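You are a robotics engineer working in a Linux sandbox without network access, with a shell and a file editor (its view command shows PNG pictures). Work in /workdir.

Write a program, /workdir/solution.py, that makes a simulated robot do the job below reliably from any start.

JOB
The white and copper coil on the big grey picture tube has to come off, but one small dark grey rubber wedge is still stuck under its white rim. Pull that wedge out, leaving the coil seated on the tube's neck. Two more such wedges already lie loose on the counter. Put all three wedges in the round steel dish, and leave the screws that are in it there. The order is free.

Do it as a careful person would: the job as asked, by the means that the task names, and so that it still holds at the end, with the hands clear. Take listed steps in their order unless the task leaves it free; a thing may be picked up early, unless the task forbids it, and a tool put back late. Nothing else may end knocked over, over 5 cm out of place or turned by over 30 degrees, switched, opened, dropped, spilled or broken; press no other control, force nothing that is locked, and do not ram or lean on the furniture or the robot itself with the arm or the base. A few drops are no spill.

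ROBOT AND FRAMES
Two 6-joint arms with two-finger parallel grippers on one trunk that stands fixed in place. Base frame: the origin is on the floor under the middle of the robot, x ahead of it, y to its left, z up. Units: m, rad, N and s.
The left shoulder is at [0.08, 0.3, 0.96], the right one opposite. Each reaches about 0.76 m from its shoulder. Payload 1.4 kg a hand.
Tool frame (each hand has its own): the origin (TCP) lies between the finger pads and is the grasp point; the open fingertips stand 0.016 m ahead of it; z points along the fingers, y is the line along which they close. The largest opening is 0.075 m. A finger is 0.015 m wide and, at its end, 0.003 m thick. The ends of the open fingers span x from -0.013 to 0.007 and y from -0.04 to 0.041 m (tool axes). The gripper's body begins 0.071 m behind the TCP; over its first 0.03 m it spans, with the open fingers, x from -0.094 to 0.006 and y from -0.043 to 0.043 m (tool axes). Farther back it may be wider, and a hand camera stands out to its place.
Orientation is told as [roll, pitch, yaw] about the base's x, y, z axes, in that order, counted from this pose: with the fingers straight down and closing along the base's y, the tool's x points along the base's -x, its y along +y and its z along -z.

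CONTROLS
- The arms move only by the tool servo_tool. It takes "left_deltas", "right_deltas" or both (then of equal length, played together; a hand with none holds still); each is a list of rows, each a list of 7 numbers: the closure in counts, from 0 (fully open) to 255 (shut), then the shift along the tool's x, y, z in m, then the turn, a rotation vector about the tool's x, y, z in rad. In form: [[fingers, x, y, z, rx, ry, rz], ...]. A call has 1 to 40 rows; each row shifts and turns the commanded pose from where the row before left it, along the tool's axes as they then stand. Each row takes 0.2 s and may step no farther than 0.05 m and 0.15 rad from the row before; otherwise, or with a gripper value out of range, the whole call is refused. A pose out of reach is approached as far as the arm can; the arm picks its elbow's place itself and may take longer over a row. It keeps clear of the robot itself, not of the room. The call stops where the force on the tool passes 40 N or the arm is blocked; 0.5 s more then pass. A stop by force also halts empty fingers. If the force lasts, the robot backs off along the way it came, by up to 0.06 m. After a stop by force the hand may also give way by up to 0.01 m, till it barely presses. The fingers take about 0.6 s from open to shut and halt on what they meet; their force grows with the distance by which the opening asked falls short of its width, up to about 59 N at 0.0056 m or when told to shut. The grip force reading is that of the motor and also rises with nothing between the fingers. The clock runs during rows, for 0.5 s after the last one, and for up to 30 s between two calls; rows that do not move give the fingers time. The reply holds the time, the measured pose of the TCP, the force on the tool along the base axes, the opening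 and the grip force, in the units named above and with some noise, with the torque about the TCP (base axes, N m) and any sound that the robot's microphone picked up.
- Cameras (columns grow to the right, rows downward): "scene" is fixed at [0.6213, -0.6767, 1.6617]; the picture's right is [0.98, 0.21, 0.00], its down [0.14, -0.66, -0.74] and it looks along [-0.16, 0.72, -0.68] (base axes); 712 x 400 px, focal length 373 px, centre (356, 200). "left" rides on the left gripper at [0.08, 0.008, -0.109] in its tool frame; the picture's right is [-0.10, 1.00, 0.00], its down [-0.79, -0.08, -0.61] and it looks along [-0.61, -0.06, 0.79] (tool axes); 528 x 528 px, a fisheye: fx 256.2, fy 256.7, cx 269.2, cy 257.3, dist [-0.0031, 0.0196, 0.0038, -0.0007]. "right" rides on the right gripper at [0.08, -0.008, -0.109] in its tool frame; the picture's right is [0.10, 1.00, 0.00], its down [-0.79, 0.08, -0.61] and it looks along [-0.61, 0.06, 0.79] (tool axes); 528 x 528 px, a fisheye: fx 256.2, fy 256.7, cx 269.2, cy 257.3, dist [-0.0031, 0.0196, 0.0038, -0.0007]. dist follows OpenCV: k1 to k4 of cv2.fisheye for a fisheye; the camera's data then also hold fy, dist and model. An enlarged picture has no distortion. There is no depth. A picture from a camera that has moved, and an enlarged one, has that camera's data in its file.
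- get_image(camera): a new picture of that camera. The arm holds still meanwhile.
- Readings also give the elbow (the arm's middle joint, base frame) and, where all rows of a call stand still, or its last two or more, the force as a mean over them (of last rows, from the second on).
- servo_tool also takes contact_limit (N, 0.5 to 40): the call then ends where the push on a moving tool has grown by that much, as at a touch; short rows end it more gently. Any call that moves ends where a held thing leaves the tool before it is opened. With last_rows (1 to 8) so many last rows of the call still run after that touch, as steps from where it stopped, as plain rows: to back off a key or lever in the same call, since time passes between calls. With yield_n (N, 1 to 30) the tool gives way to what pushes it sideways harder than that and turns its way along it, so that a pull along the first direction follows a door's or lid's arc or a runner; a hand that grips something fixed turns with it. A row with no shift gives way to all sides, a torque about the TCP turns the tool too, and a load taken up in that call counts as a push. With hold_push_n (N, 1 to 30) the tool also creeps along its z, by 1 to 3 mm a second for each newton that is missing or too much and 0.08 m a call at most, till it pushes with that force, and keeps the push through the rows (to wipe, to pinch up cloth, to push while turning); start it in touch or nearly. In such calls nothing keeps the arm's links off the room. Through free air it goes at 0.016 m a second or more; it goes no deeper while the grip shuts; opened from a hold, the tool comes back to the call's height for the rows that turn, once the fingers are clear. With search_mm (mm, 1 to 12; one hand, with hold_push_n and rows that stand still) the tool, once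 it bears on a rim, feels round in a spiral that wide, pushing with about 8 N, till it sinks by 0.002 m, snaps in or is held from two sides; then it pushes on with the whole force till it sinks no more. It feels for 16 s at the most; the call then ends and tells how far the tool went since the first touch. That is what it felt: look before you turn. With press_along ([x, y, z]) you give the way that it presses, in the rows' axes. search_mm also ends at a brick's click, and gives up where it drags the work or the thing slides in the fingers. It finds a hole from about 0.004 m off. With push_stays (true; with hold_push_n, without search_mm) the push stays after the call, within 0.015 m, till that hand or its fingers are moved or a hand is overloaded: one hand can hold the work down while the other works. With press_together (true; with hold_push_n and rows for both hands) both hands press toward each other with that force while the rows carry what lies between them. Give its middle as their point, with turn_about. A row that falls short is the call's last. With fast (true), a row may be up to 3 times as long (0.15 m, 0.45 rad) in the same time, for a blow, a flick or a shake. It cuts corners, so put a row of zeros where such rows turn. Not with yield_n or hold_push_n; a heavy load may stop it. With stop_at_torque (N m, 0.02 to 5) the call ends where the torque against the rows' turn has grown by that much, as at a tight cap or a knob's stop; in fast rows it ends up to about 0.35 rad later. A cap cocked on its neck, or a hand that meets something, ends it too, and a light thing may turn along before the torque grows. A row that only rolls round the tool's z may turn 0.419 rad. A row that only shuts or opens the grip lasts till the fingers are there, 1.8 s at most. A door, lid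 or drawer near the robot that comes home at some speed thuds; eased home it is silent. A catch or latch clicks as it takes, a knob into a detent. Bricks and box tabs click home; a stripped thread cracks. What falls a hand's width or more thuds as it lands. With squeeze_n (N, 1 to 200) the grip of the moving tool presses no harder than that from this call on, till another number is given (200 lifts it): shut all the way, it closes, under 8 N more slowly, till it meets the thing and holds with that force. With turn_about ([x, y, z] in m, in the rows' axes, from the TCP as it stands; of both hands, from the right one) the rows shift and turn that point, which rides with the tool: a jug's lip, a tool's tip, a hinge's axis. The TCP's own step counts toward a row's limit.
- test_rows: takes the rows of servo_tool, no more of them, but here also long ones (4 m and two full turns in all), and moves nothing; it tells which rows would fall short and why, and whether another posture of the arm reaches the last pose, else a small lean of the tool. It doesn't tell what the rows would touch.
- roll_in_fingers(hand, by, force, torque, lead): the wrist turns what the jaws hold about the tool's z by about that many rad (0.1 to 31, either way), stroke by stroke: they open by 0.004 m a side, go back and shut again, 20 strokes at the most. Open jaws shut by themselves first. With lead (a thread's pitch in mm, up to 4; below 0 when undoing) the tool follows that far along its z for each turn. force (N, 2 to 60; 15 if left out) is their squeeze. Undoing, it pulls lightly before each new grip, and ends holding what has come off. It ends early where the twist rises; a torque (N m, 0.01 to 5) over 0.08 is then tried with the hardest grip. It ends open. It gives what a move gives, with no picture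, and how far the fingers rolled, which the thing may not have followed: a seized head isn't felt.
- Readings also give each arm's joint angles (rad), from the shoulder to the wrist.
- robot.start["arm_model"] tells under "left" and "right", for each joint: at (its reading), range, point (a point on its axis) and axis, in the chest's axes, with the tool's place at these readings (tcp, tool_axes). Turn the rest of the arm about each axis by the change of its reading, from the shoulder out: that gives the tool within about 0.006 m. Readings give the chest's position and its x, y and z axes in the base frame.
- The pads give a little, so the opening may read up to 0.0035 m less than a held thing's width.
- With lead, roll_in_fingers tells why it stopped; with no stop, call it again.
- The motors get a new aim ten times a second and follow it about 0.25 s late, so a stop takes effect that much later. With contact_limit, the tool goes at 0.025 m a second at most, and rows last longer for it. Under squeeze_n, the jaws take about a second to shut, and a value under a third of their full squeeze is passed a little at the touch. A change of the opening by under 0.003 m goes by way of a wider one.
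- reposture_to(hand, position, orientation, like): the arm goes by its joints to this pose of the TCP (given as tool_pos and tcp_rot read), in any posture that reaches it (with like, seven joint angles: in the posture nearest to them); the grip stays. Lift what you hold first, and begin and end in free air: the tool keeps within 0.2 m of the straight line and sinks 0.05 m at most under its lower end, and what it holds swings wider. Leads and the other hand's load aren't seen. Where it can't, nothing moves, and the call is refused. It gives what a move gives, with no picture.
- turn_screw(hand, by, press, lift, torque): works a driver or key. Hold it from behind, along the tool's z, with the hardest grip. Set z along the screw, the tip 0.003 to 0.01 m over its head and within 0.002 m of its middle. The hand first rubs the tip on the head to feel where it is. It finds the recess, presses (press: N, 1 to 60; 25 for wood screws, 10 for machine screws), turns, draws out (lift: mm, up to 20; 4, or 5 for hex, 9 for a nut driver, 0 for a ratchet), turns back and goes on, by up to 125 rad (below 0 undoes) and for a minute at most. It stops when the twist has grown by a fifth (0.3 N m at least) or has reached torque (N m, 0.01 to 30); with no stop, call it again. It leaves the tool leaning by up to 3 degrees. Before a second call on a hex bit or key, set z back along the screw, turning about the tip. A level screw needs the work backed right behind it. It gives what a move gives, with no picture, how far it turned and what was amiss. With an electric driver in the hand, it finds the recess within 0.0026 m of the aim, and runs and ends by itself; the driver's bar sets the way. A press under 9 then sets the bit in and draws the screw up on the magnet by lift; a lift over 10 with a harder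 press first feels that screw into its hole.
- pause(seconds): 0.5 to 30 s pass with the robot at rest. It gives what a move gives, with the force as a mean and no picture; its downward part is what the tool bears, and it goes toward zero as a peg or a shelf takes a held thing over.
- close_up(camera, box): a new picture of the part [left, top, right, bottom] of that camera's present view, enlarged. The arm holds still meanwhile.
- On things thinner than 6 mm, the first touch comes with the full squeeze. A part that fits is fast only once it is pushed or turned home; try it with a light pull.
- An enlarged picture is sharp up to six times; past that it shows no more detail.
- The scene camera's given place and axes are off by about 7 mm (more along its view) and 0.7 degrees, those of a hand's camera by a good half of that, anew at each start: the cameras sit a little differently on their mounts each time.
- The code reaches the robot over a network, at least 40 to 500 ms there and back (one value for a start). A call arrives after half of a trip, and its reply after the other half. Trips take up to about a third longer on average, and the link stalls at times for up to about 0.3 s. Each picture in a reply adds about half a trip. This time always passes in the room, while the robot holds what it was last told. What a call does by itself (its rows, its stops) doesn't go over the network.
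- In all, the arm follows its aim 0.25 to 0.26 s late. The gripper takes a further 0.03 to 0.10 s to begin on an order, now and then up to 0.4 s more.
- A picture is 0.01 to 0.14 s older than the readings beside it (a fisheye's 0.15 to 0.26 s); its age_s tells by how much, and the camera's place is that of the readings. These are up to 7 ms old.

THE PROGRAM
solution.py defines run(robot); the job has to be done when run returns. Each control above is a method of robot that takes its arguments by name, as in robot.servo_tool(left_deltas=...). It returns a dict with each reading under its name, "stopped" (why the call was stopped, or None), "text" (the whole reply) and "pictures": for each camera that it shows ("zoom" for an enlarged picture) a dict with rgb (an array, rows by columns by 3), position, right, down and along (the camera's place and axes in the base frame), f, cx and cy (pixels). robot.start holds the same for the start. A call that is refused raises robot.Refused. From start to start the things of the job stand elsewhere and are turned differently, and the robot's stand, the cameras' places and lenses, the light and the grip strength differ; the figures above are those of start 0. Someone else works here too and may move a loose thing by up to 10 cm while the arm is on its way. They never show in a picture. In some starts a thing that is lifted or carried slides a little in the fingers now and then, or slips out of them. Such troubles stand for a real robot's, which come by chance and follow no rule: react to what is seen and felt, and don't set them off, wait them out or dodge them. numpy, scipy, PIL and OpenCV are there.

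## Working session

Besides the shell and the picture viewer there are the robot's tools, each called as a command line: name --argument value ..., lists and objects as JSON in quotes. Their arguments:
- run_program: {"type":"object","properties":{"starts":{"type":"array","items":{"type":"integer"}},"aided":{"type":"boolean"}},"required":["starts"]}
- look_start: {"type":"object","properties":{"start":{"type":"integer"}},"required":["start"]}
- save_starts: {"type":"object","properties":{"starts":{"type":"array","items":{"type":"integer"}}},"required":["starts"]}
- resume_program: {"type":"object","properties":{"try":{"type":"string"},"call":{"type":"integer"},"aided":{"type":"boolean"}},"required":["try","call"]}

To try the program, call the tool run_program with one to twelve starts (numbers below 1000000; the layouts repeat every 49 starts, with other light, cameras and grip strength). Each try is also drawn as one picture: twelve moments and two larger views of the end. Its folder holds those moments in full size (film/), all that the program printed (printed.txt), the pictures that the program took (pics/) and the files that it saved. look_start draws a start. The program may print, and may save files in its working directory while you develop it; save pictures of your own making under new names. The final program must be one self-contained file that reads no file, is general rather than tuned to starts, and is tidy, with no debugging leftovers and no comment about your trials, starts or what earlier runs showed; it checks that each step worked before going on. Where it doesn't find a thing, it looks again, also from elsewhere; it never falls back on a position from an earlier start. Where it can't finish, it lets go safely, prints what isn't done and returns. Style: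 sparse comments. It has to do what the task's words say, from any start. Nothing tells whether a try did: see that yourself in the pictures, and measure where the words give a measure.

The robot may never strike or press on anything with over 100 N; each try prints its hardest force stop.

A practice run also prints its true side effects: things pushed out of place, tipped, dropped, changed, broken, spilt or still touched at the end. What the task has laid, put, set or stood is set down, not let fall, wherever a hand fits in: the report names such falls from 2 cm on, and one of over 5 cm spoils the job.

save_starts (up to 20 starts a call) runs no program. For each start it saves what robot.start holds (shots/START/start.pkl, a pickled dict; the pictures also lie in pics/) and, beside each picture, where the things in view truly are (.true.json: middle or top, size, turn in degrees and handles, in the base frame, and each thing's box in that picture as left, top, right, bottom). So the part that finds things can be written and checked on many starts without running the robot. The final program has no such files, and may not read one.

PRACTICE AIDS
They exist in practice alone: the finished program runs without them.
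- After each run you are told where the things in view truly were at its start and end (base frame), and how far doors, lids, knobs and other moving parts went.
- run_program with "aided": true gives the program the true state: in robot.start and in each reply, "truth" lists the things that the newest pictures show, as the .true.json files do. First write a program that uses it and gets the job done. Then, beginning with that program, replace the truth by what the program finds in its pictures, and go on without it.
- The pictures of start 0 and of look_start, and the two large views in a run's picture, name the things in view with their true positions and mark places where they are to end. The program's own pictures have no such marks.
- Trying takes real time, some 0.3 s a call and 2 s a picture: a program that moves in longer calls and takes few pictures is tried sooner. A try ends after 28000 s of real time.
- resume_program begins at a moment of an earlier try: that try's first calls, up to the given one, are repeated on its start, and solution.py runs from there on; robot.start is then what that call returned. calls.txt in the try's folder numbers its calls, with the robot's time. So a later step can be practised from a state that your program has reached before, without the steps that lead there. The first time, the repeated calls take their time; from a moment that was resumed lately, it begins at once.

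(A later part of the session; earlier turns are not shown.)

```bash
cd /workdir && ls && wc -l main.py src/*.py && cat mk.sh && sed -n 1,330p main.py
```

```text
ba0.py
base.py
best1.py
best2.py
body.py
body_pull.py
cat.py
crop.py
dev.py
drop.py
ds.pkl
ds.py
ds2.py
ds3.py
ds4.py
e.py
ed.py
exp.py
fit0.py
kin.py
kin2.py
main.py
mk.sh
mont.py
o1.txt
o2.txt
p1.py
p2.py
p3.py
pics
plot.py
runs
s1.py
s10.py
s11.py
s12.py
s13.py
s14.py
s15.py
s2.py
s3.py
s4.py
s5.py
s6.py
s7.py
s8.py
s9.py
shots
show.py
show2.py
solution.py
src
src_old
st.py
start0
sv.py
t1.py
t2.py
t3.py
t4.py
t5.py
t6.py
t7.py
tab.py
tab2.py
tr.sh
trace.py
trace.txt
tune.py
v
vis.py
  1180 main.py
   122 src/a_geom.py
   118 src/b_shapes.py
   175 src/c_view.py
   154 src/d_arm.py
    57 src/e_bench.py
   101 src/f_plan.py
   138 src/g_find.py
   315 src/h_job.py
  2360 total
cd /workdir; cat src/*.py > main.py; cat main.py trace.py > solution.py
"""Pull the rubber wedge from under the coil and put all three wedges in the steel dish."""
from contextlib import suppress
from dataclasses import dataclass
from functools import cached_property
from itertools import chain, product

import cv2
import numpy as np
from scipy.spatial import ConvexHull
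from scipy.spatial.transform import Rotation

MM = 1e-3
DEG = np.pi / 180
X, Y, Z = LEVEL = np.eye(3)
DOWN = np.diag([-1.0, 1.0, -1.0])
COUNTER = 0.9
outer = np.multiply.outer


class Trouble(Exception):
    """A step did not work."""


# ---------------------------------------------------------------- geometry

def turn(vector):
    return Rotation.from_rotvec(vector).as_matrix()


def rotvec(R):
    return Rotation.from_matrix(R).as_rotvec()


def norm(v):
    return np.linalg.norm(v, axis=-1)


def unit(v):
    return v / (np.linalg.norm(v, axis=-1, keepdims=True) + 1e-12)


def flat(v):
    return v * [1, 1, 0]


def bearing(v):
    return np.arctan2(v[..., 1], v[..., 0])


def rotated(R, v):
    return (R @ np.asarray(v)[..., None])[..., 0]


@dataclass
class Pose:
    """One rigid placement, or a stack of them. A pose fitted to a picture carries the fit's score."""
    R: np.ndarray
    t: np.ndarray
    score: float = 0.0

    def __matmul__(self, other):
        return Pose(self.R @ other.R, rotated(self.R, other.t) + self.t, other.score)

    def __getitem__(self, index):
        return Pose(self.R[index], self.t[index])

    def inverse(self):
        return Pose(self.R.T, -self.t @ self.R)

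    def shifted(self, by):
        return Pose(self.R, self.t + by, self.score)

    def at(self, point):
        return rotated(self.R, point) + self.t

    def place(self, points):
        return points @ np.swapaxes(self.R, -1, -2) + self.t[..., None, :]


def facing(yaw, tilt, lean=0.0):
    """The tool's axes with the fingers down, then tilted forward, leant sideways and turned."""
    return Rotation.from_euler("ZXY", np.stack(np.broadcast_arrays(yaw, lean, -tilt), -1)).as_matrix() @ DOWN


def ring(radius, z, n=48):
    a = np.linspace(0, 2 * np.pi, n, endpoint=False)
    return np.c_[radius * np.cos(a), radius * np.sin(a), np.full(n, z)]


def mirrored(points_mm):
    """The points, then their mirror images in y, in metres."""
    P = np.array(points_mm, float) * MM
    return np.vstack([P, P * [1, -1, 1]])


def hidden(planes, P, eye, margin):
    """Which points the convex solid, grown by margin, hides from the eye."""
    rate = (eye - P) @ planes[:, :3].T
    at = (margin - P @ planes[:, :3].T - planes[:, 3]) / np.where(rate == 0, 1e-12, rate)
    enter = np.where(rate < 0, at, 0).max(1)
    leave = np.where(rate >= 0, at, 1).min(1)
    return enter < leave


def outside(*excess):
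    """Distance from a solid, given how far a point lies beyond each of its faces."""
    excess = np.stack(excess, -1)
    return norm(np.maximum(excess, 0)) + np.minimum(excess.max(-1), 0)


def cheapest(cost, *bounds):
    """The arguments of least cost, by a random search that narrows round the best ones."""
    rng = np.random.default_rng(0)
    low, high = np.array(bounds, float).T
    samples = rng.uniform(low, high, (4000, len(low)))
    for width in (0.1, 0.06, 0.04, 0.02, 0.01, 0.005, 0):
        best = samples[np.argsort(cost(*samples.T))[:50]]
        steps = rng.normal(0, width, (1000, len(low))) * (high - low)
        samples = np.vstack([best, np.clip(best.repeat(20, 0) + steps, low, high)])
    return best[0]


# ---------------------------------------------------------------- the things' shapes

class Shape:
    """Points along the edges of a thing, in its own frame; inside holds points that must look dark grey."""

    def __init__(self, edges, step, solids=(), opening=None, inside=None):
        rows = []
        for a, b, weight in edges:
            n = max(1, round(norm(b - a) / step))
            rows += [np.r_[a + (b - a) * (i + 0.5) / n, unit(b - a), weight] for i in range(n)]
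        rows = np.array(rows)
        self.points, self.tangents, self.weights = rows[:, :3], rows[:, 3:6], rows[:, 6]
        self.step, self.opening, self.inside = step, opening, inside
        self.solids = [ConvexHull(s).equations for s in solids]

    def visible(self, eye):
        seen = np.ones(len(self.points), bool)
        for planes in self.solids:
            seen &= ~hidden(planes, self.points, eye, -0.25 * MM)
        if self.opening:
            radius, z = self.opening
            P = self.points
            crossing = P + (eye - P) * ((z - P[:, 2]) / (eye[2] - P[:, 2]))[:, None]
            seen &= (norm(crossing[:, :2]) < radius - 3 * MM) | (P[:, 2] > z - MM)
        return seen


def line_edges(points, weight):
    return [(a, b, weight) for a, b in zip(points, points[1:])]


def loop_edges(points, weight):
    return line_edges([*points, points[0]], weight)


def twin_edges(points, weight):
    return [edge for half in np.split(points, 2) for edge in line_edges(half, weight)]


def prism_edges(corners, weight):
    one, other = np.split(corners, 2)
    across = [(a, b, weight) for a, b in zip(one, other)]
    return loop_edges(one, weight) + loop_edges(other, weight) + across


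# A wedge's x points to its thick end; its origin is the middle of its box.
WEDGE_BODY = mirrored([(20.8, 9.2, -6.5), (20.8, 9.2, 6.6), (-3, 8.7, 5.1), (-20.6, 6.8, -1.7),
                       (-20.8, 6.8, -6.5), (-3, 8.7, -6.5)])
WEDGE_BAND = mirrored([(-7.4, 8.3, 3.4), (-8.1, 8.1, 4.9), (-13.5, 8.1, 3), (-13.1, 8.3, 1.3)])
WEDGE_PAD = mirrored([(12.9, 9.6, -6.4), (12.9, 9.4, -5.1), (-10.8, 9, -5.1), (-10.8, 9.2, -6.4)])
WEDGE_RIBS = mirrored([(17, 8, 6.9), (13, 8, 6.7), (9, 8, 6.5)])
WEDGE_HALF = np.array([0.0208, 0.0094, 0.0065])
WEDGE_BALLS = MM * np.array([*product((-17, -8, 0, 8, 17), (-5.5, 5.5), [-2.5], [4]),
                             *product((-3, 7, 17), (-5.5, 5.5), [2.5], [4])])
# It can rest on its underside, its top, either side or its thick end.
RESTS = turn(np.array([(0, 0, 0), (180, 0, 0), (90, 0, 0), (-90, 0, 0), (0, 90, 0)]) * DEG)


def wedge_shape(covered=-1.0):
    """The wedge, without the part of its nose whose x is under covered."""
    ribs = [(a, b, 0.5) for a, b in zip(*np.split(WEDGE_RIBS, 2))]
    edges = prism_edges(WEDGE_BODY, 1) + prism_edges(WEDGE_BAND, 0.4) + prism_edges(WEDGE_PAD, 0.4) + ribs
    inside = MM * np.array(list(product(range(-3, 18, 4), (-6, 0, 6), (-3, 3))))
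    shape = Shape(edges, 1.3 * MM, (WEDGE_BODY, WEDGE_BAND, WEDGE_PAD), inside=inside)
    x, _, z = shape.points.T
    on_underside = (abs(shape.tangents[:, 1]) > 0.9) & (z < -6 * MM) & (abs(x) < 20 * MM)
    shape.weights[on_underside | (x < covered)] = 0
    return shape


WEDGE = wedge_shape()
STUCK_WEDGE = wedge_shape(covered=-9 * MM)
STUCK_SLOPE = 17 * DEG

RIM_RADIUS, RIM_HEIGHT = 0.074, 0.042
FLOOR_RADIUS, FLOOR_HEIGHT = 0.0629, 0.0133
DISH = Shape(loop_edges(ring(RIM_RADIUS, RIM_HEIGHT, 120), 1) + loop_edges(ring(FLOOR_RADIUS, FLOOR_HEIGHT, 100), 0.6),
             3.8 * MM, opening=(RIM_RADIUS, RIM_HEIGHT))

TUBE_HALF, TUBE_SHOULDER, TUBE_DOME = np.array([0.237, 0.185]), 0.07, 0.095
TUBE_EARS = mirrored([(232, 178, 0), (-232, 178, 0)])
COIL_TIERS = [(0.075, 0.182), (0.06, 0.26), (0.02, 0.335)]
COPPER_HEIGHT = 0.196
STUCK_RADIUS, STUCK_HEIGHT = 0.091, 0.15


def tube_share(P):
    """How far out on the picture tube a point lies: 0 at the neck, 1 at the edge."""
    return np.linalg.norm(P[..., :2] / TUBE_HALF, 6, axis=-1)


def round_shape(side, whole_rings, front_rings, step):
    """An upright round thing as seen from along its x; all is given as (radius, height) in mm."""
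    edges = twin_edges(mirrored([(0, r, z) for r, z in side]), 1)
    for r, z in whole_rings:
        edges += loop_edges(ring(r * MM, z * MM), 1)
    for r, z in front_rings:
        edges += [edge for edge in loop_edges(ring(r * MM, z * MM), 1) if edge[0][0] > 0]
    return Shape(edges, step)


SCREW = round_shape([(2.4, 8.6), (2.4, 21.4), (0, 22)], [(10.1, 6), (7, 5.8)], [(10.2, 6)], 1.1 * MM)
SCREW_TIERS = [(0.0103, 0.008), (0.004, 0.023)]
MUG = round_shape([(39.3, 10), (39.2, 72)], [(43, 79), (39, 79.4)], [(38, 6.5)], 4 * MM)
BOTTLE = round_shape([(33.1, 30), (33.1, 130), (13, 188.5), (16, 202), (16, 214)], [(14.4, 215)],
                     [(33.1, 57), (33.1, 108), (16, 202)], 4 * MM)

OPEN_FINGERS = Shape(twin_edges(mirrored([(-39.8, 39.1, -21.6), (-17.4, 37.3, 1.8), (-4.9, 37.3, 15.2), (5.5, 37.3, 15.1),
                                          (5.7, 40.1, 16.2), (5.6, 45, -10.8), (2.8, 52.1, -19)]), 1), 1.3 * MM)
# The hand as balls (x, y, z, radius) in the tool's frame; a finger's y counts from its inner face.
FINGER_BALLS = MM * np.array([(x, r, z, r) for z, back, front, r in [
    (15, -4, 5, 1.3), (9, -9, 4.5, 1.8), (2, -15, 4, 2.3), (-5, -21, 3, 3.2), (-12, -28, 2, 4.2),
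    (-22, -37, 0, 7), (-36, -48, -3, 10), (-58, -82, -6, 13)] for x in np.linspace(back, front, 4)])
BODY_BALLS = MM * np.array([*product((-15, -73), (-35, 35), [-82], [16]), (-44, 0, -115, 36), (-44, 0, -166, 42),
                            (-44, 0, -230, 45), (45, 0, -111, 10), (10, 0, -113, 10)])
CAMERA_BALLS = MM * np.array([(80, 8, -109, 24), (90, 8, -124, 24)])
PAD = np.array([0, 0, 0.011])


# ---------------------------------------------------------------- pictures

FAINT = 0.05
# How far a fit may turn about x, y and z, in degrees.
FREE, TILTING, RIGID = (3, 3, 10), (3, 3, 0.01), (0.05, 0.05, 0.05)


class View:
    """An undistorted picture with the place of its camera."""

    def __init__(self, picture, camera=None):
        camera = camera or camera_pose(picture)
        self.rgb = np.asarray(picture["rgb"], np.float32)
        self.size = np.array(self.rgb.shape[1::-1])
        self.f = picture["f"]
        self.middle = np.array([picture["cx"], picture["cy"]]) - 0.5
        self.eye, self.axes = camera.t, camera.R

    @cached_property
    def smooth(self):
        return cv2.GaussianBlur(self.rgb, (0, 0), 0.9)

    def depth(self, P):
        return (P - self.eye) @ self.axes[:, 2]

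    def project(self, P):
        C = (P - self.eye) @ self.axes
        return self.middle + self.f * C[..., :2] / np.maximum(C[..., 2:], 1e-4)

    def ray(self, uv):
        d = (np.asarray(uv) - self.middle) / self.f
        return d @ self.axes[:, :2].T + self.axes[:, 2]

    def on_plane(self, uv, z):
        d = self.ray(uv)
        return self.eye + d * (z - self.eye[2]) / np.minimum(d[..., 2:], -1e-4)

    def shows(self, P):
        uv = self.project(P)
        return ((uv > 2) & (uv < self.size - 3)).all(-1)

    def outline(self, shape, R, t):
        """The shape's edge points that face the camera: in space, in the picture, their normals and weights."""
        keep = shape.visible((self.eye - t) @ R) & (shape.weights > 0)
        P = shape.points[keep] @ R.T + t
        uv = self.project(P)
        along = self.project(P + shape.step * shape.tangents[keep] @ R.T) - uv
        foreshortening = np.minimum(1, norm(along) * self.depth(P) / (self.f * shape.step))
        return P, uv, unit(along[:, ::-1] * [1, -1]), shape.weights[keep] * foreshortening

    def edge_directions(self, scale):
        """Each pixel's edge direction as a doubled angle, about 1 long where the edge is clear."""
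        small = cv2.resize(self.rgb, None, fx=scale, fy=scale, interpolation=cv2.INTER_AREA)
        tone = np.log(cv2.GaussianBlur(small, (0, 0), 0.6) + 20)
        gx, gy = (cv2.Sobel(tone, cv2.CV_32F, *d, scale=0.25) for d in ((1, 0), (0, 1)))
        xx, yy, xy = (gx * gx).mean(2), (gy * gy).mean(2), (gx * gy).mean(2)
        field = np.dstack([xx - yy, 2 * xy]) / (xx + yy + FAINT * np.sqrt(xx + yy) + 1e-9)[..., None]
        return cv2.GaussianBlur(field, (0, 0), 0.8)

    def nearest_edges(self, uv, normals, reach, width):
        """Offset along each normal to the likeliest edge, and that edge's contrast."""
        s = np.arange(-reach - 1.5, reach + 1.6, 0.5)
        line = uv[:, None] + s[:, None] * normals[:, None]
        side = (normals[:, ::-1] * [1, -1])[:, None] * width
        profile = sum(sample(self.smooth, line + k * side) for k in (-0.5, -0.17, 0.17, 0.5)) / 4
        jump = norm(profile[:, 4:] - profile[:, :-4]) / np.sqrt(3)
        before, peak, after = jump[:, :-2], jump[:, 1:-1], jump[:, 2:]
        contrast = ((peak >= before) & (peak > after)) * peak / (profile[:, 3:-3].mean(2) + 20)
        s = s[3:-3]
        best = (contrast / (contrast + 0.15) * np.exp(-0.5 * (s / reach) ** 2)).argmax(1)
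        at = np.arange(len(uv)), best
        nudge = 0.25 * (before[at] - after[at]) / np.minimum(before[at] - 2 * peak[at] + after[at], -1e-6)
        return s[best] + np.clip(nudge, -0.5, 0.5), contrast[at]


def camera_pose(picture):
    return Pose(np.array([picture["right"], picture["down"], picture["along"]]).T, np.array(picture["position"]))


def box_round(lens, point, radius):
    """The part of a camera's picture that holds a ball, given in the camera's frame."""
    size = np.array(lens["rgb"].shape[1::-1])
    off_axis = np.arctan2(norm(point[:2]), point[2])
    if lens.get("model") == "fisheye":
        outward = off_axis * np.polyval([*lens["dist"][::-1], 1], off_axis ** 2)
    else:
        outward = np.tan(min(off_axis, 1.4))
    middle = [lens["cx"], lens["cy"]] + lens["f"] * outward * unit(point[:2])
    half = int(np.clip(lens["f"] * np.arctan(radius / norm(point)), size.min() / 12, size.min() / 2.8))
```

```bash
cd /workdir && sed -n 330,760p main.py
```

```text
    half = int(np.clip(lens["f"] * np.arctan(radius / norm(point)), size.min() / 12, size.min() / 2.8))
    middle = np.clip(middle, half, size - 1 - half).astype(int)
    return [*(middle - half).tolist(), *(middle + half).tolist()]


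def sample(image, uv):
    return cv2.remap(image, uv.astype(np.float32), None, cv2.INTER_LINEAR, borderMode=cv2.BORDER_REPLICATE)


def doubled(normals):
    nx, ny = normals.T
    return np.c_[nx * nx - ny * ny, 2 * nx * ny]


def slide(view, shape, guesses, reach, field, scale):
    """Slide each guess across the edge field, by up to reach cells, to where its edges agree best."""
    border = 40
    field = cv2.copyMakeBorder(field, *[border] * 4, cv2.BORDER_CONSTANT)
    found = []
    for guess in guesses:
        _, uv, normals, weights = view.outline(shape, guess.R, guess.t)
        cells = np.round((uv + 0.5) * scale - 0.5).astype(int) + border
        corner, extent = cells.min(0), np.ptp(cells, axis=0) + 1
        low, high = np.maximum(corner - reach, 0), np.minimum(corner + extent + reach, field.shape[1::-1])
        if (high - low < extent).any():
            continue
        stamp = np.zeros((*extent[::-1], 2), np.float32)
        np.add.at(stamp, tuple((cells - corner).T[::-1]), weights[:, None] * doubled(normals))
        agreement = cv2.matchTemplate(field[low[1]:high[1], low[0]:high[0]], stamp, cv2.TM_CCORR)
        _, best, _, at = cv2.minMaxLoc(agreement)
        shift = (low + at - corner) / scale
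        t = view.eye + view.ray(view.project(guess.t) + shift) * view.depth(guess.t)
        found.append(Pose(guess.R, t, best / weights.sum()))
    return sorted(found, key=lambda fit: -fit.score)


def refine(view, shape, start, slack):
    """Pull the shape onto the picture's edges; slack is how far it may turn about x, y and z."""
    R, t = start.R, start.t
    step = shape.step * view.f / view.depth(t)
    stiffness = 1 / np.r_[slack, 0.03, 0.03, 0.03] ** 2
    for reach in np.maximum(step * np.array([1.3, 1, 0.7, 0.5, 0.35, 0.3]), 1.5):
        P, uv, normals, weights = view.outline(shape, R, t)
        offset, contrast = view.nearest_edges(uv, normals, reach, step)
        shown = weights * view.shows(P)
        clear = shown * contrast / (contrast + FAINT)
        slant = ((uv - view.middle) * normals).sum(1) / view.f
        pull = np.c_[normals, -slant] @ view.axes.T * (view.f / view.depth(P))[:, None]
        J = np.c_[np.cross(P - t, pull), pull]
        strain = np.r_[rotvec(R @ start.R.T), t - start.t]
        change = np.zeros(6)
        for _ in range(3):
            trust = clear / (1 + ((offset - J @ change) / (0.4 * reach)) ** 2) / reach ** 2
            change = np.linalg.solve((J.T * trust) @ J + np.diag(stiffness), (J.T * trust) @ offset - stiffness * strain)
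        R, t = turn(change[:3]) @ R, t + change[3:]
    on_edge = np.exp(-0.5 * ((offset - J @ change) / (0.7 * reach)) ** 2)
    return Pose(R, t, (clear * on_edge).sum() / max(shown.sum(), 0.6 * weights.sum()))


def weakest_side(view, shape, fit, field, scale):
    """How well the picture bears out the fit's edges of the direction that it bears out least."""
    P, uv, normals, weights = view.outline(shape, fit.R, fit.t)
    agreement = (sample(field, (uv[None] + 0.5) * scale - 0.5)[0] * doubled(normals)).sum(1)
    shown = normals.T * weights * view.shows(P)
    return np.linalg.eigvals(np.linalg.solve(shown @ normals + np.eye(2), shown * agreement @ normals)).real.min()


def match(view, shape, guesses, spread, slack, ranges=(0.94, 1, 1.06), tries=2):
    """Fits of the shape within spread of the guesses, best first; ranges scale their distance from the camera."""
    guesses = [guess for guess in guesses if view.depth(guess.t) > 0.05]
    pixels = view.f / np.median([view.depth(guess.t) for guess in guesses] or 1)
    scale = min(1.0, 1.8 / (shape.step * pixels))
    field = view.edge_directions(scale)
    fits = [Pose(LEVEL, np.zeros(3))]
    for k in ranges:
        moved = [guess.shifted((guess.t - view.eye) * (k - 1)) for guess in guesses]
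        for rough in slide(view, shape, moved, int(spread * pixels * scale) + 2, field, scale)[:tries]:
            fit = refine(view, shape, rough, np.array(slack) * DEG)
            fit.score = np.sqrt(fit.score * max(weakest_side(view, shape, fit, field, scale), 0))
            if shape.inside is not None:
                colours = sample(view.smooth, view.project(fit.place(shape.inside))[None])[0]
                fit.score *= np.mean((colours.max(1) < 160) & (colours.min(1) > 0.7 * colours.max(1) - 6)) ** 2
            fits.append(fit)
    return sorted(fits, key=lambda fit: -fit.score)


# ---------------------------------------------------------------- the arms

UPPER_ARM, FOREARM, FOREARM_KINK, WRIST_LINK = 0.264, np.hypot(0.245, 0.06), np.arctan2(0.06, 0.245), 0.074
WRIST_TO_TCP = np.array([0.044, 0, 0.1662])
# Base, shoulder, elbow (from straight), wrist pitch, wrist yaw, roll.
JOINT_LOW = np.array([-1.6, -1.5, 0.22, -1.48, -1.48, -2.0])
JOINT_HIGH = np.array([1.6, 2.0, 2.75, 1.48, 1.48, 2.0])
WIDE_OPEN, EMPTY = 0.075, 0.005


def joints_for(base, tool):
    wrist = tool.at(-WRIST_TO_TCP) - base
    out = unit(flat(wrist))
    x, y, z = np.moveaxis(tool.R, -1, 0)
    yaw = np.arcsin(np.clip(np.cross(out, z)[..., 2], -1, 1))
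    pitch = np.arctan2(-z[..., 2], (out * z).sum(-1))
    up = out * np.sin(pitch)[..., None] + Z * np.cos(pitch)[..., None]
    roll = np.arctan2((up * y).sum(-1), -(up * x).sum(-1))
    r = norm(flat(wrist)) - 0.02 - WRIST_LINK * np.cos(pitch)
    h = wrist[..., 2] + WRIST_LINK * np.sin(pitch)
    elbow = np.arccos(np.clip((r * r + h * h - UPPER_ARM ** 2 - FOREARM ** 2) / (2 * UPPER_ARM * FOREARM), -1, 1))
    shoulder = np.arctan2(r, h) - np.arctan2(FOREARM * np.sin(elbow), UPPER_ARM + FOREARM * np.cos(elbow))
    bend = pitch - shoulder - elbow - FOREARM_KINK + np.pi / 2
    return np.stack([bearing(out), shoulder, elbow, bend, yaw, roll], -1)


def tool_for(base, joints):
    azimuth, shoulder, elbow, bend, yaw, roll = np.moveaxis(joints, -1, 0)[..., None]
    swing = turn(Z * azimuth)
    pitch = turn(Y * (bend + shoulder + elbow + FOREARM_KINK - np.pi / 2))
    wrist = 0.02 * X + turn(Y * shoulder) @ Z * UPPER_ARM + turn(Y * (shoulder + elbow)) @ Z * FOREARM + pitch @ X * WRIST_LINK
    R = swing @ pitch @ turn(Z * yaw) @ turn(X * roll) @ turn(Y * np.pi / 2)
    return Pose(R, base + rotated(swing, wrist) + R @ WRIST_TO_TCP)


def pads_at(R, point):
    return Pose(R, point - R @ PAD)


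class Eye:
    """A camera and what carries it. The carrier's pose is its reading, set right by what the camera saw."""

    def __init__(self, robot, name, reading=None):
        self.robot, self.name = robot, name
        self.lens = robot.start["pictures"][name]
        self.reading = reading or camera_pose(self.lens)
        self.told_mount = self.mount = self.reading.inverse() @ camera_pose(self.lens)
        self.twist, self.offset = np.eye(3), np.zeros(3)

    @property
    def pose(self):
        return Pose(self.twist @ self.reading.R, self.reading.t + self.offset)

    def picture(self, point, radius):
        return self.robot.close_up(camera=self.name, box=box_round(self.lens, point, radius))["pictures"]["zoom"]

    def look(self, point, radius):
        """An enlarged picture of the ball of that radius round the point."""
        picture = self.picture((self.pose @ self.mount).inverse().at(point), radius)
        self.reading = camera_pose(picture) @ self.told_mount.inverse()
        return View(picture, self.pose @ self.mount)

    def anchor(self, fit, place, doubt):
        """Correct the pose by a thing that stands level on the counter, at that place unless it is seen far off it."""
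        seen = self.pose.inverse() @ fit
        self.twist = turn(np.cross(fit.R @ Z, Z)) @ self.twist
        found = self.pose.at(seen.t)
        if norm(flat(place - found)) > doubt:
            place = flat(found) + Z * COUNTER
        lever = flat(found - self.pose.t)
        self.twist = turn(Z * np.cross(lever, place - found) / (lever @ lever + 0.12 ** 2)) @ self.twist
        self.offset = self.offset + place - self.pose.at(seen.t)
        return place


class Arm(Eye):
    def __init__(self, robot, name):
        self.name, self.side = name, 1 if name == "left" else -1
        self.base = np.array([0.06, 0.3 * self.side, 0.96])
        self.read(robot.start)
        super().__init__(robot, name, self.reading)
        self.aim, self.opening, self.held = self.reading, WIDE_OPEN, None

    def read(self, reply):
        R = Rotation.from_euler("xyz", reply[self.name + "_tcp_rot"]).as_matrix() @ DOWN
        self.reading = Pose(R, np.array(reply[self.name + "_tool_pos"]))
        self.gap = reply[self.name + "_finger_gap"]

    def balls(self, opening):
        """The hand, its camera and what it holds."""
        finger = FINGER_BALLS + [0, opening / 2, 0, 0]
        load = [np.c_[self.held.place(WEDGE_BALLS[:, :3]), WEDGE_BALLS[:, 3]]] if self.held else []
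        return np.vstack([finger, finger * [1, -1, 1, 1], BODY_BALLS, CAMERA_BALLS * [1, self.side, 1, 1], *load])

    def joints(self, pose):
        return joints_for(self.base, Pose(self.twist.T @ pose.R, pose.t - self.offset))

    def strain(self, pose, margin=0.0):
        """How far the joints would have to go past their limits."""
        joints = self.joints(pose)
        return (np.maximum(JOINT_LOW - joints, joints - JOINT_HIGH) + margin).clip(0).sum(-1)

    def eased(self, goal):
        """The goal, tilted outward about the pads as little as it takes to reach it."""
        axis = np.cross(unit(flat(goal.t - self.base)), Z)
        options = pads_at(turn(axis * np.arange(50)[:, None] * DEG) @ goal.R, goal.at(PAD))
        return options[self.strain(options, 0.05).argmin()]

    def sweep(self, stops):
        """Poses that the tool passes on its way through these stops."""
        joints = [self.joints(stop) for stop in stops]
        path = tool_for(self.base, np.vstack([np.linspace(a, b, 25) for a, b in zip(joints, joints[1:])]))
        return Pose(self.twist @ path.R, path.t + self.offset)

    def play(self, poses, rest=0):
        """Send the aim through these poses of the readings' frame."""
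        closure = round(255 * (1 - np.clip(self.opening / WIDE_OPEN, 0, 1)))
        rows = []
        for pose in poses:
            step = self.aim.inverse() @ pose
            rows.append([closure, *step.t.tolist(), *rotvec(step.R).tolist()])
            self.aim = pose
        rows += [[closure, 0, 0, 0, 0, 0, 0]] * rest
        for first in range(0, len(rows), 40):
            reply = self.robot.servo_tool(**{self.name + "_deltas": rows[first:first + 40]})
            self.read(reply)
            if reply["stopped"]:
                self.aim = self.reading
                raise Trouble(f"the {self.name} arm was stopped ({reply['stopped']})")
            if self.held and self.gap < EMPTY:
                raise Trouble("the wedge is not in the fingers")

    def move(self, goal, step=0.025):
        goal = self.eased(goal)
        if self.strain(goal) > 0:
            raise Trouble(f"the {self.name} arm does not reach that far")
        aimed, end = joints_for(self.base, self.aim), self.joints(goal)
        n = int(1.6 * max(norm(goal.t - self.pose.t) / step, abs(end - aimed).sum() / 0.14)) + 3
        share = (1 - np.cos(np.linspace(0, np.pi, n + 1)[1:, None])) / 2
        path = tool_for(self.base, aimed + (end - aimed) * share)
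        self.play([path[i] for i in range(n)])

    def grip(self, opening, sink=0.0):
        self.opening = opening
        self.play([self.aim.shifted(-Z * sink)], rest=2)

    def calibrate(self):
        """Find where the camera sits from where it sees the open fingers."""
        view = View(self.picture(self.told_mount.inverse().at(-0.015 * X), 0.06), self.told_mount)
        fit = match(view, OPEN_FINGERS, [Pose(LEVEL, np.zeros(3))], 0.014, (0.3, 0.3, 0.3), np.linspace(0.9, 1.1, 9))[0]
        if fit.score > max(self.mount.score, 0.45):
            self.mount = fit.inverse() @ self.told_mount
            self.mount.score = fit.score


# ---------------------------------------------------------------- what stands where

class Bench:
    """The counter and the things on it, as far as they have been seen."""

    def __init__(self):
        self.dish = self.tube = self.stuck = None
        self.posts, self.screws, self.stowed, self.loose = [], [], [], []

    def from_dish(self, P):
        return norm(flat(P - self.dish))

    def ground(self, P):
        """The height of what a thing would lie on."""
        height = np.where(self.from_dish(P) < RIM_RADIUS, FLOOR_HEIGHT, 0)
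        if self.tube:
            share = tube_share((P - self.tube.t) @ self.tube.R)
            height = np.where(share < 1, TUBE_SHOULDER + TUBE_DOME * (1 - share ** 2), height)
        return COUNTER + height

    def under(self, P):
        return flat(P) + Z * self.ground(P)[..., None]

    def slope(self, P):
        """The turn that takes a level thing onto the ground at this point."""
        rise = (self.ground(P + LEVEL * 1e-6) - self.ground(P)) / 1e-6
        return turn(unit(np.cross(rise, Z)) * np.arctan(norm(rise)))

    def room(self, P, but=None):
        """The distance from each point to the nearest thing that stands on the ground."""
        height = P[..., 2] - COUNTER
        posts = self.posts + [(screw.t, r, FLOOR_HEIGHT + h) for screw in self.screws for r, h in SCREW_TIERS]
        wall = np.interp(height, (FLOOR_HEIGHT, RIM_HEIGHT), (FLOOR_RADIUS, RIM_RADIUS - 3 * MM))
        out = self.from_dish(P)
        gaps = [outside(np.maximum(wall - out, out - RIM_RADIUS), height - RIM_HEIGHT)]
        if self.tube:
            local = (P - self.tube.t) @ self.tube.R
            gaps.append(outside(norm(flat(local)) * (1 - 1 / (tube_share(local) + 1e-9)), height - TUBE_SHOULDER))
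            posts += [(self.tube.t, r, h) for r, h in COIL_TIERS]
            posts += [(ear, 0.015, 0.05) for ear in self.tube.place(TUBE_EARS)]
        gaps += [outside(norm(flat(P - foot)) - r, height - h) for foot, r, h in posts]
        for wedge in self.loose + self.stowed:
            if wedge is not but:
                gaps.append(outside(*np.moveaxis(abs((P - wedge.t) @ wedge.R) - WEDGE_HALF, -1, 0)))
        return np.min(gaps, 0)

    def sight(self, P, eye, but=None):
        """The least room round each line of sight."""
        return self.room(P + outer(np.linspace(0, 0.8, 16) ** 2, eye - P), but).min(0)

    def clearance(self, poses, balls, but=None):
        """The least room that each pose leaves round the balls; only those near the pads may touch the ground."""
        P = poses.place(balls[:, :3])
        over_ground = P[..., 2] - self.ground(P) + (balls[:, 2] > -0.03)
        return (np.minimum(self.room(P, but), over_ground) - balls[:, 3]).min(-1)


# ---------------------------------------------------------------- planning

HOVER, LAST_LOOK, PRESS = 0.055, 0.03, 0.012


@dataclass
class Plan:
    cost: float
    arm: Arm
    goal: Pose
    opening: float
    room: float
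    stroke: np.ndarray = None


def crowding(room):
    return (np.clip(0.012 - room, 0, None) / 0.005) ** 2


def overreach(arm, pose):
    return 30 * arm.strain(pose, 0.22) ** 2 + 500 * arm.strain(pose, 0.06)


def blindness(bench, pose, wedge):
    return crowding(bench.sight(wedge.t, pose.at(CAMERA_BALLS[0, :3]) + Z * LAST_LOOK, wedge))


def plan_grasp(bench, arm, wedge, lengthwise=False):
    """The best way to put the open fingers on both sides of a wedge, or on both of its ends."""
    upright = abs(wedge.R[2]).argmax()
    long, short = np.delete(range(3), upright)
    across, along = (long, short) if lengthwise else (short, long)
    foot = wedge.t - Z * (WEDGE_HALF[upright] - WEDGE_HALF[2])
    play = 0.1 if wedge is bench.stuck else 0.5 if lengthwise else 1

    def grasp(flip, skew, tilt, lean, shift):
        yaw = bearing(wedge.R[:, across]) + np.sign(flip) * np.pi / 2 + skew * play * DEG
        R = facing(yaw, tilt * DEG, lean * play ** 2 * DEG)
        rise = abs(R[..., 1] @ wedge.R[:, upright]) * opening / 2
        return pads_at(R, foot + outer(shift * WEDGE_HALF[along], wedge.R[:, along]) + outer(rise, Z))

    def cost(flip, skew, tilt, lean, shift):
        pose = grasp(flip, skew, tilt, lean, shift)
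        awkward = (skew / 16) ** 2 + ((tilt - 32) / 14) ** 2 + (lean / 8) ** 2 + ((shift - best_shift) / 0.3) ** 2
        room = bench.clearance(pose, balls, wedge)
        return awkward + 4 * lengthwise + overreach(arm, pose) + crowding(room) + blindness(bench, pose, wedge)

    best_shift = 0.4 if wedge is bench.stuck else 0.2 if along == 0 else 0
    opening = 2 * WEDGE_HALF[across] + 0.024
    balls = arm.balls(opening)
    best = cheapest(cost, (-1, 1), (-40, 40), (-10, 65), (-14, 14), (-0.5, 0.6))
    return Plan(cost(*best), arm, grasp(*best), opening, bench.clearance(grasp(*best), balls, wedge))


def plan_placing(bench, arm):
    """The place in the dish that leaves most room round the held wedge and the opening fingers."""
    opening = arm.gap + 0.009
    balls = arm.balls(opening)
    ends = balls[balls[:, 2] > -0.03]

    def placing(angle, radius, yaw, tilt, lean):
        R = facing(bearing(bench.dish - arm.base) + yaw * DEG, tilt * DEG, lean * DEG)
        spot = bench.dish + np.stack([radius * np.cos(angle), radius * np.sin(angle), 0 * angle], -1)
        lowest = (R[..., 2, :] @ ends[:, :3].T - ends[:, 3]).min(-1)
        return Pose(R, spot - flat(R @ arm.held.t) + outer(FLOOR_HEIGHT - lowest, Z))

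    def cost(*choice):
        pose = placing(*choice)
        slant = np.arccos(abs(pose.R[..., 2, :] @ arm.held.R[:, 1:]).max(-1).clip(0, 1)) / DEG
        return (slant / 12) ** 2 + overreach(arm, pose) + 2 * crowding(bench.clearance(pose, balls))

    best = cheapest(cost, (-4, 4), (0, 0.052), (-80, 80), (-10, 55), (-20, 20))
    return Plan(cost(*best), arm, placing(*best), opening, bench.clearance(placing(*best), balls))


def plan_nudge(bench, arm, wedge):
    """A stroke of the shut fingers that brings a wedge nearer and into the open."""
    balls = arm.balls(0)

    def nudge(heading, yaw, tilt, roll):
        way = turn(outer(heading, Z)) @ unit(flat(arm.base - wedge.t))
        R = facing(bearing(wedge.t - arm.base) + yaw * DEG, tilt * DEG) @ turn(outer(roll * DEG, Z))
        behind = abs(way @ wedge.R) @ WEDGE_HALF + 0.007
        return pads_at(R, bench.under(wedge.t) + Z * 0.006 - way * behind[..., None]), way * 0.055

    def cost(heading, yaw, tilt, roll):
        pose, stroke = nudge(heading, yaw, tilt, roll)
        room = np.min([bench.clearance(pose.shifted(stroke * k), balls, wedge) for k in (0, 0.5, 1)], 0)
        end = wedge.t + stroke * 0.8
        far = (norm(flat(end - arm.base)) - 0.62).clip(0) / 0.02
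        brink = (bench.dish[0] - 0.03 - end[..., 0]).clip(0) / 0.005
        awkward = (yaw / 30) ** 2 + ((tilt - 30) / 25) ** 2 + (roll / 120) ** 2 + far ** 2 + brink ** 2
        crowded = crowding(room) + crowding(bench.room(end, wedge) / 4)
        return awkward + overreach(arm, pose) + crowded + blindness(bench, pose, wedge)

    best = cheapest(cost, (-np.pi, np.pi), (-60, 60), (0, 65), (-100, 100))
    start, stroke = nudge(*best)
    return Plan(cost(*best), arm, start, 0, bench.clearance(start, balls, wedge), stroke)



# ---------------------------------------------------------------- finding things

PLAIN, SURE, LIKELY = 0.48, 0.42, 0.3
AREAS = [np.array([0.62, y, COUNTER]) for y in (0, -0.33, 0.33)]


def scatter(middle, radius, step):
    axis = np.arange(-(radius // step), radius // step + 1) * step
    return np.array([middle + (x, y, 0) for x, y in product(axis, axis) if np.hypot(x, y) <= radius])


def distinct(fits, least, apart):
    kept = []
    for fit in sorted(fits, key=lambda fit: -fit.score):
        if fit.score > least and all(norm(fit.t - other.t) > apart for other in kept):
            kept.append(fit)
    return kept


def alike(one, other):
    return norm(one.t - other.t) < 0.02 and abs(one.R @ X @ other.R @ X) > 0.9


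def upright(view, points):
    return [Pose(turn(Z * bearing(view.eye - P)), P) for P in points]


def at_height(view, fit, height):
    return Pose(fit.R, view.on_plane(view.project(fit.t), height), fit.score)


def see_round(eye, shape, near, spread, range_doubt):
```

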